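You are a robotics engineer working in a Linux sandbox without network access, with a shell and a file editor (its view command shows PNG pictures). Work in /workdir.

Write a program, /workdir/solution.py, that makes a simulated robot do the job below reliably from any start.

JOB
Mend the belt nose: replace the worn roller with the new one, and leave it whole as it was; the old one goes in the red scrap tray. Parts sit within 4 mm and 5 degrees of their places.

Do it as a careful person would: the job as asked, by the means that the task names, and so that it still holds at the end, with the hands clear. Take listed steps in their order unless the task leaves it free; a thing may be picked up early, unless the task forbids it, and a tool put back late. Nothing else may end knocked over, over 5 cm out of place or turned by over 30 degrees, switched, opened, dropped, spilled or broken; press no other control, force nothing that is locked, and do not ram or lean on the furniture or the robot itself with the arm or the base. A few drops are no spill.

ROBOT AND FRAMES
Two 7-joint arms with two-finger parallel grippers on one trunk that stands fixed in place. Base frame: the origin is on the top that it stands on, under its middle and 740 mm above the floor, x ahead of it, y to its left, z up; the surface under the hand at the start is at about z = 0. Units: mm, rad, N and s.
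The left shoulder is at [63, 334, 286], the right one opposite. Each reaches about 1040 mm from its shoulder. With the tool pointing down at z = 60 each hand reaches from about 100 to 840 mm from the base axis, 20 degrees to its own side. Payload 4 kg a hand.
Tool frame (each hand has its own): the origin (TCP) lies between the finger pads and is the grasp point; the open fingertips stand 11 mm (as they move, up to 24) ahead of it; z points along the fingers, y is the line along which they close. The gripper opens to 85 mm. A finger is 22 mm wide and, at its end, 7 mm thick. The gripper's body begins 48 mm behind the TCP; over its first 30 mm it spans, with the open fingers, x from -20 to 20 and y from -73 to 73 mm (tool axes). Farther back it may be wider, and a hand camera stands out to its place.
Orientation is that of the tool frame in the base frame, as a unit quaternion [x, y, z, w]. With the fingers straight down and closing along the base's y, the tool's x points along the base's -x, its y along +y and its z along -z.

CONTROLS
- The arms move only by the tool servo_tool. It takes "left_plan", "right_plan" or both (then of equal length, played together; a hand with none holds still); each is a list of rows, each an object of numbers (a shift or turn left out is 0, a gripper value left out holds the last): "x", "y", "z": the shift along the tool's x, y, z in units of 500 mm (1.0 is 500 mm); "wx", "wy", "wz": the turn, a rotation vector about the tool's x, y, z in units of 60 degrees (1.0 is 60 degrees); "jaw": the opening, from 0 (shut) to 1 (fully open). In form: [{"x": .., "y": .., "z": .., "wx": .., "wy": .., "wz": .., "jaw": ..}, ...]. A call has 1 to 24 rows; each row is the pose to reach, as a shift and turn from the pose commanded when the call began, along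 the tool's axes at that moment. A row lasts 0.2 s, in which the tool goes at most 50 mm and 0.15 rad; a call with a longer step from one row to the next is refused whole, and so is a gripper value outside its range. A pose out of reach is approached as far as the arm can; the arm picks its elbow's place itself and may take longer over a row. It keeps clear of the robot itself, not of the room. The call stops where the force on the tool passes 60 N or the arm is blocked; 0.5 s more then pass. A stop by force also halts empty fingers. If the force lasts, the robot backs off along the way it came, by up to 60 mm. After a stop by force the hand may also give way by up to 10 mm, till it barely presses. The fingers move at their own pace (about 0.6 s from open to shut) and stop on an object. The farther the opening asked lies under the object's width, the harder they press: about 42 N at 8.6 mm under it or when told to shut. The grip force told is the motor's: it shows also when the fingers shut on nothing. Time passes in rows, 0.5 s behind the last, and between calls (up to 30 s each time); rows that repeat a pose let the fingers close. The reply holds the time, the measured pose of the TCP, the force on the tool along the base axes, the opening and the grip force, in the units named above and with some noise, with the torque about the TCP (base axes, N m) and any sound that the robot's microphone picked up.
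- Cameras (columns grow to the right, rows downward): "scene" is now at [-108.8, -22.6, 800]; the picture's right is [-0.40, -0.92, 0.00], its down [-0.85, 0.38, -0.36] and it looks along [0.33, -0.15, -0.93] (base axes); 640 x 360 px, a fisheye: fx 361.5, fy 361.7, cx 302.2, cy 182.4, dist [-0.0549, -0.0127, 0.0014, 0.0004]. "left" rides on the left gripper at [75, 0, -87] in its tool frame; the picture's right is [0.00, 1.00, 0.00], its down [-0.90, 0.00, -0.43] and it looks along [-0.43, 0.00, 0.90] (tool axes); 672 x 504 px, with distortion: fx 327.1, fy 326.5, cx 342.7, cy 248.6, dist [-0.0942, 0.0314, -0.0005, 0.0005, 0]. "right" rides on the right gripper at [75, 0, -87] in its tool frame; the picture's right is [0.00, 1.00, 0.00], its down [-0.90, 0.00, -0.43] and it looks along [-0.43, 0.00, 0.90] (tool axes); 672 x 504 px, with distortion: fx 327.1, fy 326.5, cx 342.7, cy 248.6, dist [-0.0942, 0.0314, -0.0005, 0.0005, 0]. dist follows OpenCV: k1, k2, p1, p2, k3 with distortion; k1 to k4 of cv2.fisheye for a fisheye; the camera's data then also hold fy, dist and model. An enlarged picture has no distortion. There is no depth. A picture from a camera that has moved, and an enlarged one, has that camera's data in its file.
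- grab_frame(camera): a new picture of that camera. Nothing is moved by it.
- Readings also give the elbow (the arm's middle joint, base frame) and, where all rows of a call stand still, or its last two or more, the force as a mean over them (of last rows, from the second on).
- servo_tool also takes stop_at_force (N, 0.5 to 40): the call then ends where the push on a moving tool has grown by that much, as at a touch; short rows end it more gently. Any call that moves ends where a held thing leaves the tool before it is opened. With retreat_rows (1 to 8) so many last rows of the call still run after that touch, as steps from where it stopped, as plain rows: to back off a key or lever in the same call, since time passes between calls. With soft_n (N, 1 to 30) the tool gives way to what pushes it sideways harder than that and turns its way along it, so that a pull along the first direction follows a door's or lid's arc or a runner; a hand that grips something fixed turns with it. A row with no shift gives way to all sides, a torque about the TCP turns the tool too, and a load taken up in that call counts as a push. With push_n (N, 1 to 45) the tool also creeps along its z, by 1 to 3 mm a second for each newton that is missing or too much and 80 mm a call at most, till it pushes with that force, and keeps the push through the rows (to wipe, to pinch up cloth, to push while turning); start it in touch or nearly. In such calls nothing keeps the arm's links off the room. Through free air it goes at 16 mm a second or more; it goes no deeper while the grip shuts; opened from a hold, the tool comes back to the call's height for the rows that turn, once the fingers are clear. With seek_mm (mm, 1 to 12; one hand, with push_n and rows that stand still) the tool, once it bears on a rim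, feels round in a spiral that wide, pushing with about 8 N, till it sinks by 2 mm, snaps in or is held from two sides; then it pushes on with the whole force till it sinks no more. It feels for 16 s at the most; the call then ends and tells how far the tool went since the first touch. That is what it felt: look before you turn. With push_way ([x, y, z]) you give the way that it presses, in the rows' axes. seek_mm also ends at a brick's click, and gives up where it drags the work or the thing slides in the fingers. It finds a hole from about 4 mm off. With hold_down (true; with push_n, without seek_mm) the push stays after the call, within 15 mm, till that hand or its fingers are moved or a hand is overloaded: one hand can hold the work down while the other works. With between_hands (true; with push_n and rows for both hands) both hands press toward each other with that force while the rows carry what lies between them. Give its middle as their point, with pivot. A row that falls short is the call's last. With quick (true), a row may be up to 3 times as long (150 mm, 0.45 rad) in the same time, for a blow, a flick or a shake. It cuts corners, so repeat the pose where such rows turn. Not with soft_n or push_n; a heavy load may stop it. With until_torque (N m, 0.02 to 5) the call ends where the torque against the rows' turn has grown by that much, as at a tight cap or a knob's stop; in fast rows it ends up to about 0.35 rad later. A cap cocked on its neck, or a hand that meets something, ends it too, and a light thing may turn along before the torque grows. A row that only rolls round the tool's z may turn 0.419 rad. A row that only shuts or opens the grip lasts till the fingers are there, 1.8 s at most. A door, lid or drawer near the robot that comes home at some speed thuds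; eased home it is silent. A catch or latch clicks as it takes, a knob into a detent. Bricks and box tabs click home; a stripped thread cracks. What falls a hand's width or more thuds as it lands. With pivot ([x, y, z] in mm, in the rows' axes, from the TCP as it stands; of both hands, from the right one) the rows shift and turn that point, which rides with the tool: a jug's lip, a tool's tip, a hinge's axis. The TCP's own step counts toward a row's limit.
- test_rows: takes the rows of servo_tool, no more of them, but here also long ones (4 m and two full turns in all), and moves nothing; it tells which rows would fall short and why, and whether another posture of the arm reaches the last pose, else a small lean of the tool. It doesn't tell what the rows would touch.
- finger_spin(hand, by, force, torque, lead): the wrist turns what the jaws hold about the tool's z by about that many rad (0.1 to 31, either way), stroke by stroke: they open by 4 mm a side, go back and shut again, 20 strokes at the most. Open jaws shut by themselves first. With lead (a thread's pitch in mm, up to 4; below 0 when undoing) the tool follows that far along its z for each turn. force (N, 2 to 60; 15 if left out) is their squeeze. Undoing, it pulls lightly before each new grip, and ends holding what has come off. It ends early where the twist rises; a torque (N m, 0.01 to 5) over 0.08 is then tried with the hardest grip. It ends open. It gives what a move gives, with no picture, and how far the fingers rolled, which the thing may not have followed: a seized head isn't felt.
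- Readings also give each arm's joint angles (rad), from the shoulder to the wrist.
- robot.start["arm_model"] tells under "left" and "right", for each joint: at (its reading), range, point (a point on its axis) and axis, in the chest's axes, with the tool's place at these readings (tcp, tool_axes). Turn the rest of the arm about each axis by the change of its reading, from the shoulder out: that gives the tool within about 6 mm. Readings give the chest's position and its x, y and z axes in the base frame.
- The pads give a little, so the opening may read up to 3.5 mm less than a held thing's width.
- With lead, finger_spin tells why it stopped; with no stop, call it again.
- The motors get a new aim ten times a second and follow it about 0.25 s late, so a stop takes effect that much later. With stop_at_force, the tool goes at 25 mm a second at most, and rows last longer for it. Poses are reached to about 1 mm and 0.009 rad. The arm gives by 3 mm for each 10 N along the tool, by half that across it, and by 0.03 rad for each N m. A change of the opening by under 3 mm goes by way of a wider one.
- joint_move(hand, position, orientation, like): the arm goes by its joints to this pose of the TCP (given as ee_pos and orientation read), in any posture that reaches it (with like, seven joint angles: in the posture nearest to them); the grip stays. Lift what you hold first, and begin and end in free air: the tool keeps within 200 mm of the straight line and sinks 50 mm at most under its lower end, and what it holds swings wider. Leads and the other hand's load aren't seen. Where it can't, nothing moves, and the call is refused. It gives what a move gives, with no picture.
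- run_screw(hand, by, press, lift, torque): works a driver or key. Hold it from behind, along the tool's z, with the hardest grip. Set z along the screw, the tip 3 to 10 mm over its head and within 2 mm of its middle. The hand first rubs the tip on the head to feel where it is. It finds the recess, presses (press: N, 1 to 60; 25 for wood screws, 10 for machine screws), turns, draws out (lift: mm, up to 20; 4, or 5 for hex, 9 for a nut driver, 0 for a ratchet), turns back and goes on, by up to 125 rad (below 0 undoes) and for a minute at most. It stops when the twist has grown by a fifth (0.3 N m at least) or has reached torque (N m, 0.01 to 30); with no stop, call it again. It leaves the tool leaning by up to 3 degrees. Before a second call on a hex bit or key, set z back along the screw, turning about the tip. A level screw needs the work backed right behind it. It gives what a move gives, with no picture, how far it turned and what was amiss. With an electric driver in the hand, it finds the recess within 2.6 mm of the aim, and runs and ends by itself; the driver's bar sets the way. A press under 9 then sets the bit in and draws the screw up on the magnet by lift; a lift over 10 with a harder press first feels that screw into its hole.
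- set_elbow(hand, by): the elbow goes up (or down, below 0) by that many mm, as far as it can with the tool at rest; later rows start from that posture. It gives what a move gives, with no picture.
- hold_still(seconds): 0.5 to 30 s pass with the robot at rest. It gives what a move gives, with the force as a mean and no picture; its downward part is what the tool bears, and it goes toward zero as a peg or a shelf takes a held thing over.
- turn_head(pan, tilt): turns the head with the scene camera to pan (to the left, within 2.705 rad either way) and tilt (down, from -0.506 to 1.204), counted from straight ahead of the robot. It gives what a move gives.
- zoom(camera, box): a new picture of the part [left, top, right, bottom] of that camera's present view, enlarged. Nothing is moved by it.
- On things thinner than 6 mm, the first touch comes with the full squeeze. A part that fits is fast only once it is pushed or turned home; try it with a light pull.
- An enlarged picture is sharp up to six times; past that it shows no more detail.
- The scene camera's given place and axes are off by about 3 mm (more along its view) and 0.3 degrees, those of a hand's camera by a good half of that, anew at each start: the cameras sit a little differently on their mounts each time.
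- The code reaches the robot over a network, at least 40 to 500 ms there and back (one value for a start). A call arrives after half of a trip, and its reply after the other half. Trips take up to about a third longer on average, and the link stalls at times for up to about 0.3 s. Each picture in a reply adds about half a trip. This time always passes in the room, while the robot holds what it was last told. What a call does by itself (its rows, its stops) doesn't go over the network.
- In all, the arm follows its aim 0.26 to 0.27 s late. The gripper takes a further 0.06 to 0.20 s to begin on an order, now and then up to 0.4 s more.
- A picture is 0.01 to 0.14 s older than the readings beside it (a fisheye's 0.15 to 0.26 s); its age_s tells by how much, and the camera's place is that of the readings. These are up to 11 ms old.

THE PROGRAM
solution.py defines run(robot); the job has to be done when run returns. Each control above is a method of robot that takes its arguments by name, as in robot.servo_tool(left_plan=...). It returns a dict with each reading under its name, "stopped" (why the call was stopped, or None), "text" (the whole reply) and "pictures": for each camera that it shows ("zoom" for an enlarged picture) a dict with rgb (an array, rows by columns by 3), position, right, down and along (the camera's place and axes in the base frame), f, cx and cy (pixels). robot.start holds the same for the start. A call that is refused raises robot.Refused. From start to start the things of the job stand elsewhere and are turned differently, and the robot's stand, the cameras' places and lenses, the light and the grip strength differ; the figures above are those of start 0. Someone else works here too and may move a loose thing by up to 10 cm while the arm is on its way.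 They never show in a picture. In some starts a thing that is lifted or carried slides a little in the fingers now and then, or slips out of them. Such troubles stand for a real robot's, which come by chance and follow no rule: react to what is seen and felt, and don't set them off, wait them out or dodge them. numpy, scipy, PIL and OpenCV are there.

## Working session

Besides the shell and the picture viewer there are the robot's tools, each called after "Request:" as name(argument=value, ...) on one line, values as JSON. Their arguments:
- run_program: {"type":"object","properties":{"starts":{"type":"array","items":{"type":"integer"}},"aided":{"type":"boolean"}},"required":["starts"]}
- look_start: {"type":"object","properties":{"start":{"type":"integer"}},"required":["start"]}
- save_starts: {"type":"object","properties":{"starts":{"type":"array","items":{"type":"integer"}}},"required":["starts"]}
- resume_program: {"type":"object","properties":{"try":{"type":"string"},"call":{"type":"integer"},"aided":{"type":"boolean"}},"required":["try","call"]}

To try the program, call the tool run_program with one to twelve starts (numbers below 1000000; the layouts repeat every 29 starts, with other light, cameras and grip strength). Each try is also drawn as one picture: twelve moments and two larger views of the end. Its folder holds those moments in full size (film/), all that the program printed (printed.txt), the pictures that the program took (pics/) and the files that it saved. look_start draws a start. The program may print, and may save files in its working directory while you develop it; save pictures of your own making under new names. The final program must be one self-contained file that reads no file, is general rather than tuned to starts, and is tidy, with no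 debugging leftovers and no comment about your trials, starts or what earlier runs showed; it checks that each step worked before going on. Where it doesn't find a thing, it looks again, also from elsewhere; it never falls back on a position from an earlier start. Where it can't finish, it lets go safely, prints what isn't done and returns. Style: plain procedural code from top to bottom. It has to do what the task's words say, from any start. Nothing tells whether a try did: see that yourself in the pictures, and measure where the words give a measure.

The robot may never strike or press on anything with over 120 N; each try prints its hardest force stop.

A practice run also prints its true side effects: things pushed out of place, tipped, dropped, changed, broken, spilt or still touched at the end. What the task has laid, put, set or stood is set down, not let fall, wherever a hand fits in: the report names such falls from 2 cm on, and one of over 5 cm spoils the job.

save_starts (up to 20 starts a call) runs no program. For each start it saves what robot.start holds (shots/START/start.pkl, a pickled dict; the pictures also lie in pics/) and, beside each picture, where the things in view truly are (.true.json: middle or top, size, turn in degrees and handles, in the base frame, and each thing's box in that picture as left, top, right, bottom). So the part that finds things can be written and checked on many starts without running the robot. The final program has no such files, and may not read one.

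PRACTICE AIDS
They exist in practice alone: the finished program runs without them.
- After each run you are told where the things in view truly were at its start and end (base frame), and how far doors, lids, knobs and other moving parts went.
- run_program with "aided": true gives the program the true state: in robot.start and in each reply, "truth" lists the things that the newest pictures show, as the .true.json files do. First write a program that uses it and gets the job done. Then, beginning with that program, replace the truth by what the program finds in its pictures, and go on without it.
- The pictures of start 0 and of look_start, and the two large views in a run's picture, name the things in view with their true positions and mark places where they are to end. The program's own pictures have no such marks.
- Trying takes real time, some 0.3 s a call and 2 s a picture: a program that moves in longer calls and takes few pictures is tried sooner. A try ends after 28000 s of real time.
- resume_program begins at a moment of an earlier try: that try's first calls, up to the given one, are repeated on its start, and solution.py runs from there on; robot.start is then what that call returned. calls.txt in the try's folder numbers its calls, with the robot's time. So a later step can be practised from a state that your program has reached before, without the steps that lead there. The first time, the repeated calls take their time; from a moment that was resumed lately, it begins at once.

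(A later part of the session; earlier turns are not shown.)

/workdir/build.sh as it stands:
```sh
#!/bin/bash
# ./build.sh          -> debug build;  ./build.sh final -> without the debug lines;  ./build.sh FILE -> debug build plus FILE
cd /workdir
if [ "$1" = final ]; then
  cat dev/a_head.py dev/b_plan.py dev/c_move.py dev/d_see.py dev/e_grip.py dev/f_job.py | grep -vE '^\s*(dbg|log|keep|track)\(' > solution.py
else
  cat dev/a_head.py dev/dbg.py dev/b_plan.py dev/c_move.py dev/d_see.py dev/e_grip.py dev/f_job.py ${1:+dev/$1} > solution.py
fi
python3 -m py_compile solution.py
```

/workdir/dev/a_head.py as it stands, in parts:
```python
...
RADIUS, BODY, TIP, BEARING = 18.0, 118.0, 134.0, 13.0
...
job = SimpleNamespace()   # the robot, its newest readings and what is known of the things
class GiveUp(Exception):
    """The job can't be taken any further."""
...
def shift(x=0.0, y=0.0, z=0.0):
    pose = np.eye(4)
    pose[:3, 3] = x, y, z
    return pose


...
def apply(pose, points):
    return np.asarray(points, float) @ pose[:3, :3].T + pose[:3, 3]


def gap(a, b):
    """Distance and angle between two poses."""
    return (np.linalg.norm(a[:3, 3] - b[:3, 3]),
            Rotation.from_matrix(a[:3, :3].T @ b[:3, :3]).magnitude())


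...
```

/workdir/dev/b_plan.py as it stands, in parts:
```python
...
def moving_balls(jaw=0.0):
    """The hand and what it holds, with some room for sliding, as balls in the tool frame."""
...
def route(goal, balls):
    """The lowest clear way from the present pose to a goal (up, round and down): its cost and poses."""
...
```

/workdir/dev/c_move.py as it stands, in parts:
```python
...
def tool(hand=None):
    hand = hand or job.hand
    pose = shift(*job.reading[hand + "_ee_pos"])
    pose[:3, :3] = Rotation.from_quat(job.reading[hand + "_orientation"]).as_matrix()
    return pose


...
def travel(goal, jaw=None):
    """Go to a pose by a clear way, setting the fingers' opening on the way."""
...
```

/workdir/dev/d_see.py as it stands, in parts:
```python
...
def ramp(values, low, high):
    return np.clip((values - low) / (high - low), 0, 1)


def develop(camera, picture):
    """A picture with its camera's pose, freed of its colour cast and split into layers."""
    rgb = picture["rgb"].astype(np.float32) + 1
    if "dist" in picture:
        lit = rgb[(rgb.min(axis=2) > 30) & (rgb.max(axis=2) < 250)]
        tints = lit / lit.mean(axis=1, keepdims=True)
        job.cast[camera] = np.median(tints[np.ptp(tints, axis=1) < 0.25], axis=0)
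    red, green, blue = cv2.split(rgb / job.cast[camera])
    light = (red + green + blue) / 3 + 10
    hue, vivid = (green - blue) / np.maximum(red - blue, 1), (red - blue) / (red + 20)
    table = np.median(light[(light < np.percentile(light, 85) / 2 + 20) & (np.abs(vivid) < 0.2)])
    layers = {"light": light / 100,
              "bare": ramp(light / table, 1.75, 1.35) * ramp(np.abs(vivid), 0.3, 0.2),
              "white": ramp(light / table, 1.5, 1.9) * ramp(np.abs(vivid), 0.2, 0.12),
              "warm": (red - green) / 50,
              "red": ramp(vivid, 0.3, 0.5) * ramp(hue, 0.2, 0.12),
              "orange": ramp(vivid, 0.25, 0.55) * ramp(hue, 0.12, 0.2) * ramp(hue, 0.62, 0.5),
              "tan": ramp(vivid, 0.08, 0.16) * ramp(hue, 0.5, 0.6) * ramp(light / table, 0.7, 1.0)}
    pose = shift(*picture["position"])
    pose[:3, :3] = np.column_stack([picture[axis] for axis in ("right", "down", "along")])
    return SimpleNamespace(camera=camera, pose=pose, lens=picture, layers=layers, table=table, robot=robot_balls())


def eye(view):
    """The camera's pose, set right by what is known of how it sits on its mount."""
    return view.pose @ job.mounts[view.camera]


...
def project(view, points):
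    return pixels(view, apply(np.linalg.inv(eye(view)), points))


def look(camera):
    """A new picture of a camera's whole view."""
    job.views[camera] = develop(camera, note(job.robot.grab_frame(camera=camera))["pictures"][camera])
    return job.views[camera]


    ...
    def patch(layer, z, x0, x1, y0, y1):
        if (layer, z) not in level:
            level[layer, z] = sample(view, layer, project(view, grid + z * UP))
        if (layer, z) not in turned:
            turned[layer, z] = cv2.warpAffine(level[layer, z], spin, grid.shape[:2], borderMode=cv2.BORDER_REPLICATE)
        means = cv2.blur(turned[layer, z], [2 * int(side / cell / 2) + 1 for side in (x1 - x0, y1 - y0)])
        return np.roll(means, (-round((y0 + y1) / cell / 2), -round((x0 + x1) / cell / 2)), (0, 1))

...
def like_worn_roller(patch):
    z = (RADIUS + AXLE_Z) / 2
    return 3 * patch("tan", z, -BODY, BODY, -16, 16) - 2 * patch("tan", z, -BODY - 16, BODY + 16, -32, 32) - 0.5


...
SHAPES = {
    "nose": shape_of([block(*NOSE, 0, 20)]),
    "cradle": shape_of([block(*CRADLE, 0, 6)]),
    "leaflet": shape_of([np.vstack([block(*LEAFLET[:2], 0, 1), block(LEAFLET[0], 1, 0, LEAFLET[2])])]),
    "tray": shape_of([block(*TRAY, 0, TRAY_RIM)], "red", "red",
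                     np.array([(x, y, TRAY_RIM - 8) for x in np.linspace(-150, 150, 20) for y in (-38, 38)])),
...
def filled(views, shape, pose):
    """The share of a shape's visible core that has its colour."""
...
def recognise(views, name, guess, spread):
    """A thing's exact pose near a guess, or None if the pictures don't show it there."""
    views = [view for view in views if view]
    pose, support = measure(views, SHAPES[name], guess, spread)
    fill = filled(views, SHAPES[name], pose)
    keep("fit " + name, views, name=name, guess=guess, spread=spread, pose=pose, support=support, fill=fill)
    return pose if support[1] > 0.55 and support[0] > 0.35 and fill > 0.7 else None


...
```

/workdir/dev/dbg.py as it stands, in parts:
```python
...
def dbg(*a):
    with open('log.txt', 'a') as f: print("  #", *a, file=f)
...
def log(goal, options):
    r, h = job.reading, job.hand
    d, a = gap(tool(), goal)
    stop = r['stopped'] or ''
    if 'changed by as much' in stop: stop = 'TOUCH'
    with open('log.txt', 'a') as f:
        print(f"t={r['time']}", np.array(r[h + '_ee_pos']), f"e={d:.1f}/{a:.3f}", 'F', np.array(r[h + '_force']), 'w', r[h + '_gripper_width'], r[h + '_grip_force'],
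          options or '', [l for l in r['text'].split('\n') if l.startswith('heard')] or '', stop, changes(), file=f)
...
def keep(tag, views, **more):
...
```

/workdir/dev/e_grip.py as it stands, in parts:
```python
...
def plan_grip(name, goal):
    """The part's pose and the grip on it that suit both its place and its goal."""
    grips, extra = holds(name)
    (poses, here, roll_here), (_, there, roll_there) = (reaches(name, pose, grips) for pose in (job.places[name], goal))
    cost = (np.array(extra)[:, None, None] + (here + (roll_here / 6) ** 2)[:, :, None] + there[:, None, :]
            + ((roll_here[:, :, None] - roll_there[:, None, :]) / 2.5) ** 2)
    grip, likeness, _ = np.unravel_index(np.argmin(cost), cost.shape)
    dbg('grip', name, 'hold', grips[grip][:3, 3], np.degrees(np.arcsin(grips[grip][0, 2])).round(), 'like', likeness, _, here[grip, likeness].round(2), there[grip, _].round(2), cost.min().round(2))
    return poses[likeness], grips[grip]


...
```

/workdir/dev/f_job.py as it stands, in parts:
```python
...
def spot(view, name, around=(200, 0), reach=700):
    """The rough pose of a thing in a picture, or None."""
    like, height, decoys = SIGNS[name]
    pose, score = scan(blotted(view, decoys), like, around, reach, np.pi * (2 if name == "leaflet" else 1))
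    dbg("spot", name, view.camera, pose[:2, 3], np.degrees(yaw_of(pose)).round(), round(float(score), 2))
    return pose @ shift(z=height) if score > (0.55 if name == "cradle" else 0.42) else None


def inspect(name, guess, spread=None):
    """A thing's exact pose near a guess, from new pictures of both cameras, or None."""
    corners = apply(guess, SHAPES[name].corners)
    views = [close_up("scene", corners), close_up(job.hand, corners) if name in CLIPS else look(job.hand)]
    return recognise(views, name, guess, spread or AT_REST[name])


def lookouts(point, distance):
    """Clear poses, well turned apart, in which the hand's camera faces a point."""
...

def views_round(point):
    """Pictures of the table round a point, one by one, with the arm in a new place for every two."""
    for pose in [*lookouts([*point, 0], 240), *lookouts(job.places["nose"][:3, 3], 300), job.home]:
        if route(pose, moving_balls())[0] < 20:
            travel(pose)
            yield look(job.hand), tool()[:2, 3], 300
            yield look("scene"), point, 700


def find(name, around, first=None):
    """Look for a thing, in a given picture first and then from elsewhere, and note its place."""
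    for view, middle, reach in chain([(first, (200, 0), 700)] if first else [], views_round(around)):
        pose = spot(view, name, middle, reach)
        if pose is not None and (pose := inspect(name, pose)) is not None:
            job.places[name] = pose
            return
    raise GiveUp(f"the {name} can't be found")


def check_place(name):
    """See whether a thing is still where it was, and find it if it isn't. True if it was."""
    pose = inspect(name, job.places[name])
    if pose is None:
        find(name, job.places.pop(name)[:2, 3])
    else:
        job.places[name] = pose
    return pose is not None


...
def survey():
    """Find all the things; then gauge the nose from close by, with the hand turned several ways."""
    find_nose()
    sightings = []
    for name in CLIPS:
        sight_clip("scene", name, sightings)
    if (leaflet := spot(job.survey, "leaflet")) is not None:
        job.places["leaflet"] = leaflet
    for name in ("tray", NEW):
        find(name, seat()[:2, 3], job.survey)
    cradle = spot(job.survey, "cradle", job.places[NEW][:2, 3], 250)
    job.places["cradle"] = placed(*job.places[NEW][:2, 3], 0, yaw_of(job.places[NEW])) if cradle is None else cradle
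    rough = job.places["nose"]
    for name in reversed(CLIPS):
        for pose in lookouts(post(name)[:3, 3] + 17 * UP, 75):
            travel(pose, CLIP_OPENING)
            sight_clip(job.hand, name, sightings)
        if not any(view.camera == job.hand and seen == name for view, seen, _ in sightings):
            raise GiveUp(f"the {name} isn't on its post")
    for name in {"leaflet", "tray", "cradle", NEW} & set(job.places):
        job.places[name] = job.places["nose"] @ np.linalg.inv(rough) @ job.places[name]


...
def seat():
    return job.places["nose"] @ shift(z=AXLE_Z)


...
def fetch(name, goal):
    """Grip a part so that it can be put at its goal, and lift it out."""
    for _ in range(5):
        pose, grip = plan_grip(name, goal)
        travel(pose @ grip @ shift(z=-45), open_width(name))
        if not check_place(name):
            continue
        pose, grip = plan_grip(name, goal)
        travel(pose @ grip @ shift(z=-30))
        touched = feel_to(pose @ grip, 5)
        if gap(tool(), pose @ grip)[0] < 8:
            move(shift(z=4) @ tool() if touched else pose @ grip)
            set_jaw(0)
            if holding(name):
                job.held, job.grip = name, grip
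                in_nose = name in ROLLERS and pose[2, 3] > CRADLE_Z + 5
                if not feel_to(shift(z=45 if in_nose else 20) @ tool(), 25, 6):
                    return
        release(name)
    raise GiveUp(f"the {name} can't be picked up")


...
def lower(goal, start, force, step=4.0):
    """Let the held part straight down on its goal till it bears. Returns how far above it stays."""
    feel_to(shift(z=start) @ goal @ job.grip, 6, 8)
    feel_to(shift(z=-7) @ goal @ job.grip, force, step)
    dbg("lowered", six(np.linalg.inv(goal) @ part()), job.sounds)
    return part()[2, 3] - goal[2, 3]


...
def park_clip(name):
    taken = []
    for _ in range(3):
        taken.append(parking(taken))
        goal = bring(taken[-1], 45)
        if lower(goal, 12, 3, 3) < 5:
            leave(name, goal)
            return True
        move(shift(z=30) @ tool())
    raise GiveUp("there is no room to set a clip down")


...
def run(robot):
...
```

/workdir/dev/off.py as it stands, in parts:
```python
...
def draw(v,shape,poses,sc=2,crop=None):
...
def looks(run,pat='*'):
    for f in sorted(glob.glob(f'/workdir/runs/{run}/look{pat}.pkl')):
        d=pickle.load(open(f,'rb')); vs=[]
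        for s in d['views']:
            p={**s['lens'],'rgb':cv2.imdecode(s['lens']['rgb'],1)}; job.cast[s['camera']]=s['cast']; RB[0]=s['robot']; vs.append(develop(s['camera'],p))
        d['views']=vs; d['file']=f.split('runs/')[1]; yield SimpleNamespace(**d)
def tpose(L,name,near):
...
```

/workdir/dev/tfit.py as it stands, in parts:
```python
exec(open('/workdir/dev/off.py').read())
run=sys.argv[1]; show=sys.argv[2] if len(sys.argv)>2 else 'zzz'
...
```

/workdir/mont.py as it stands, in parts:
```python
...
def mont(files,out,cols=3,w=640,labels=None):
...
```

```bash
cd /workdir && python3 - <<'E'
s=open('dev/d_see.py').read()
s=s.replace('''    return 3 * patch("tan", z, -BODY, BODY, -16, 16) - 2 * patch("tan", z, -BODY - 16, BODY + 16, -32, 32) - 0.5
''','''    return patch("tan", z, -BODY, BODY, -16, 16) - np.maximum(*(patch("tan", z, -BODY, BODY, y, y) for y in (-28, 28)))
''')
open('dev/d_see.py','w').write(s)
E
cat > lg.sh <<'E'
#!/bin/bash
sed -e "s/'stop_at_force'/sf/" -e 's/  */ /g' -e 's/\[ /[/g' -e 's/\. / /g' -e 's/\.\]/]/g' runs/$1*/log.txt | sed -n "${2:-1},${3:-9999}p" | cut -c1-${4:-200}
E
./build.sh
```

```text
(no output)
```

Request:
run_program(starts=[90], aided=true)

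```text
start 90: the program ran to its end; ended at 320 s after 208 calls; force stops 0; side effects: none; picture: runs/012_start90/film.png
truly, at the start (base frame, mm): new roller middle [9.0, -188.0, 18.0], turned 43.0 degrees; keeper clip middle [94.0, -214.0, 71.0], turned -45.0 degrees; keeper clip middle [281.0, -401.0, 71.0], turned -45.0 degrees; worn roller middle [187.0, -308.0, 40.0], turned -45.0 degrees; red scrap tray top [392.0, -491.0, 4.0], turned -45.0 degrees; scrap tray middle [392.0, -491.0, 15.0], turned -45.0 degrees; leaflet middle [286.0, -38.0, 133.0], turned -44.0 degrees
truly, at the end (base frame, mm): new roller middle [9.0, -188.0, 18.0], turned 43.0 degrees; keeper clip middle [94.0, -214.0, 71.0], turned -45.0 degrees; keeper clip middle [281.0, -401.0, 71.0], turned -45.0 degrees; worn roller middle [187.0, -308.0, 40.0], turned -45.0 degrees; red scrap tray top [392.0, -491.0, 4.0], turned -45.0 degrees; scrap tray middle [392.0, -491.0, 15.0], turned -45.0 degrees; leaflet middle [286.0, -38.0, 133.0], turned -44.0 degrees
Stopped: the far clip can't be picked up. Not done: take the clips off; put the worn roller in the tray; fit the new roller; put the clips back on.
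```

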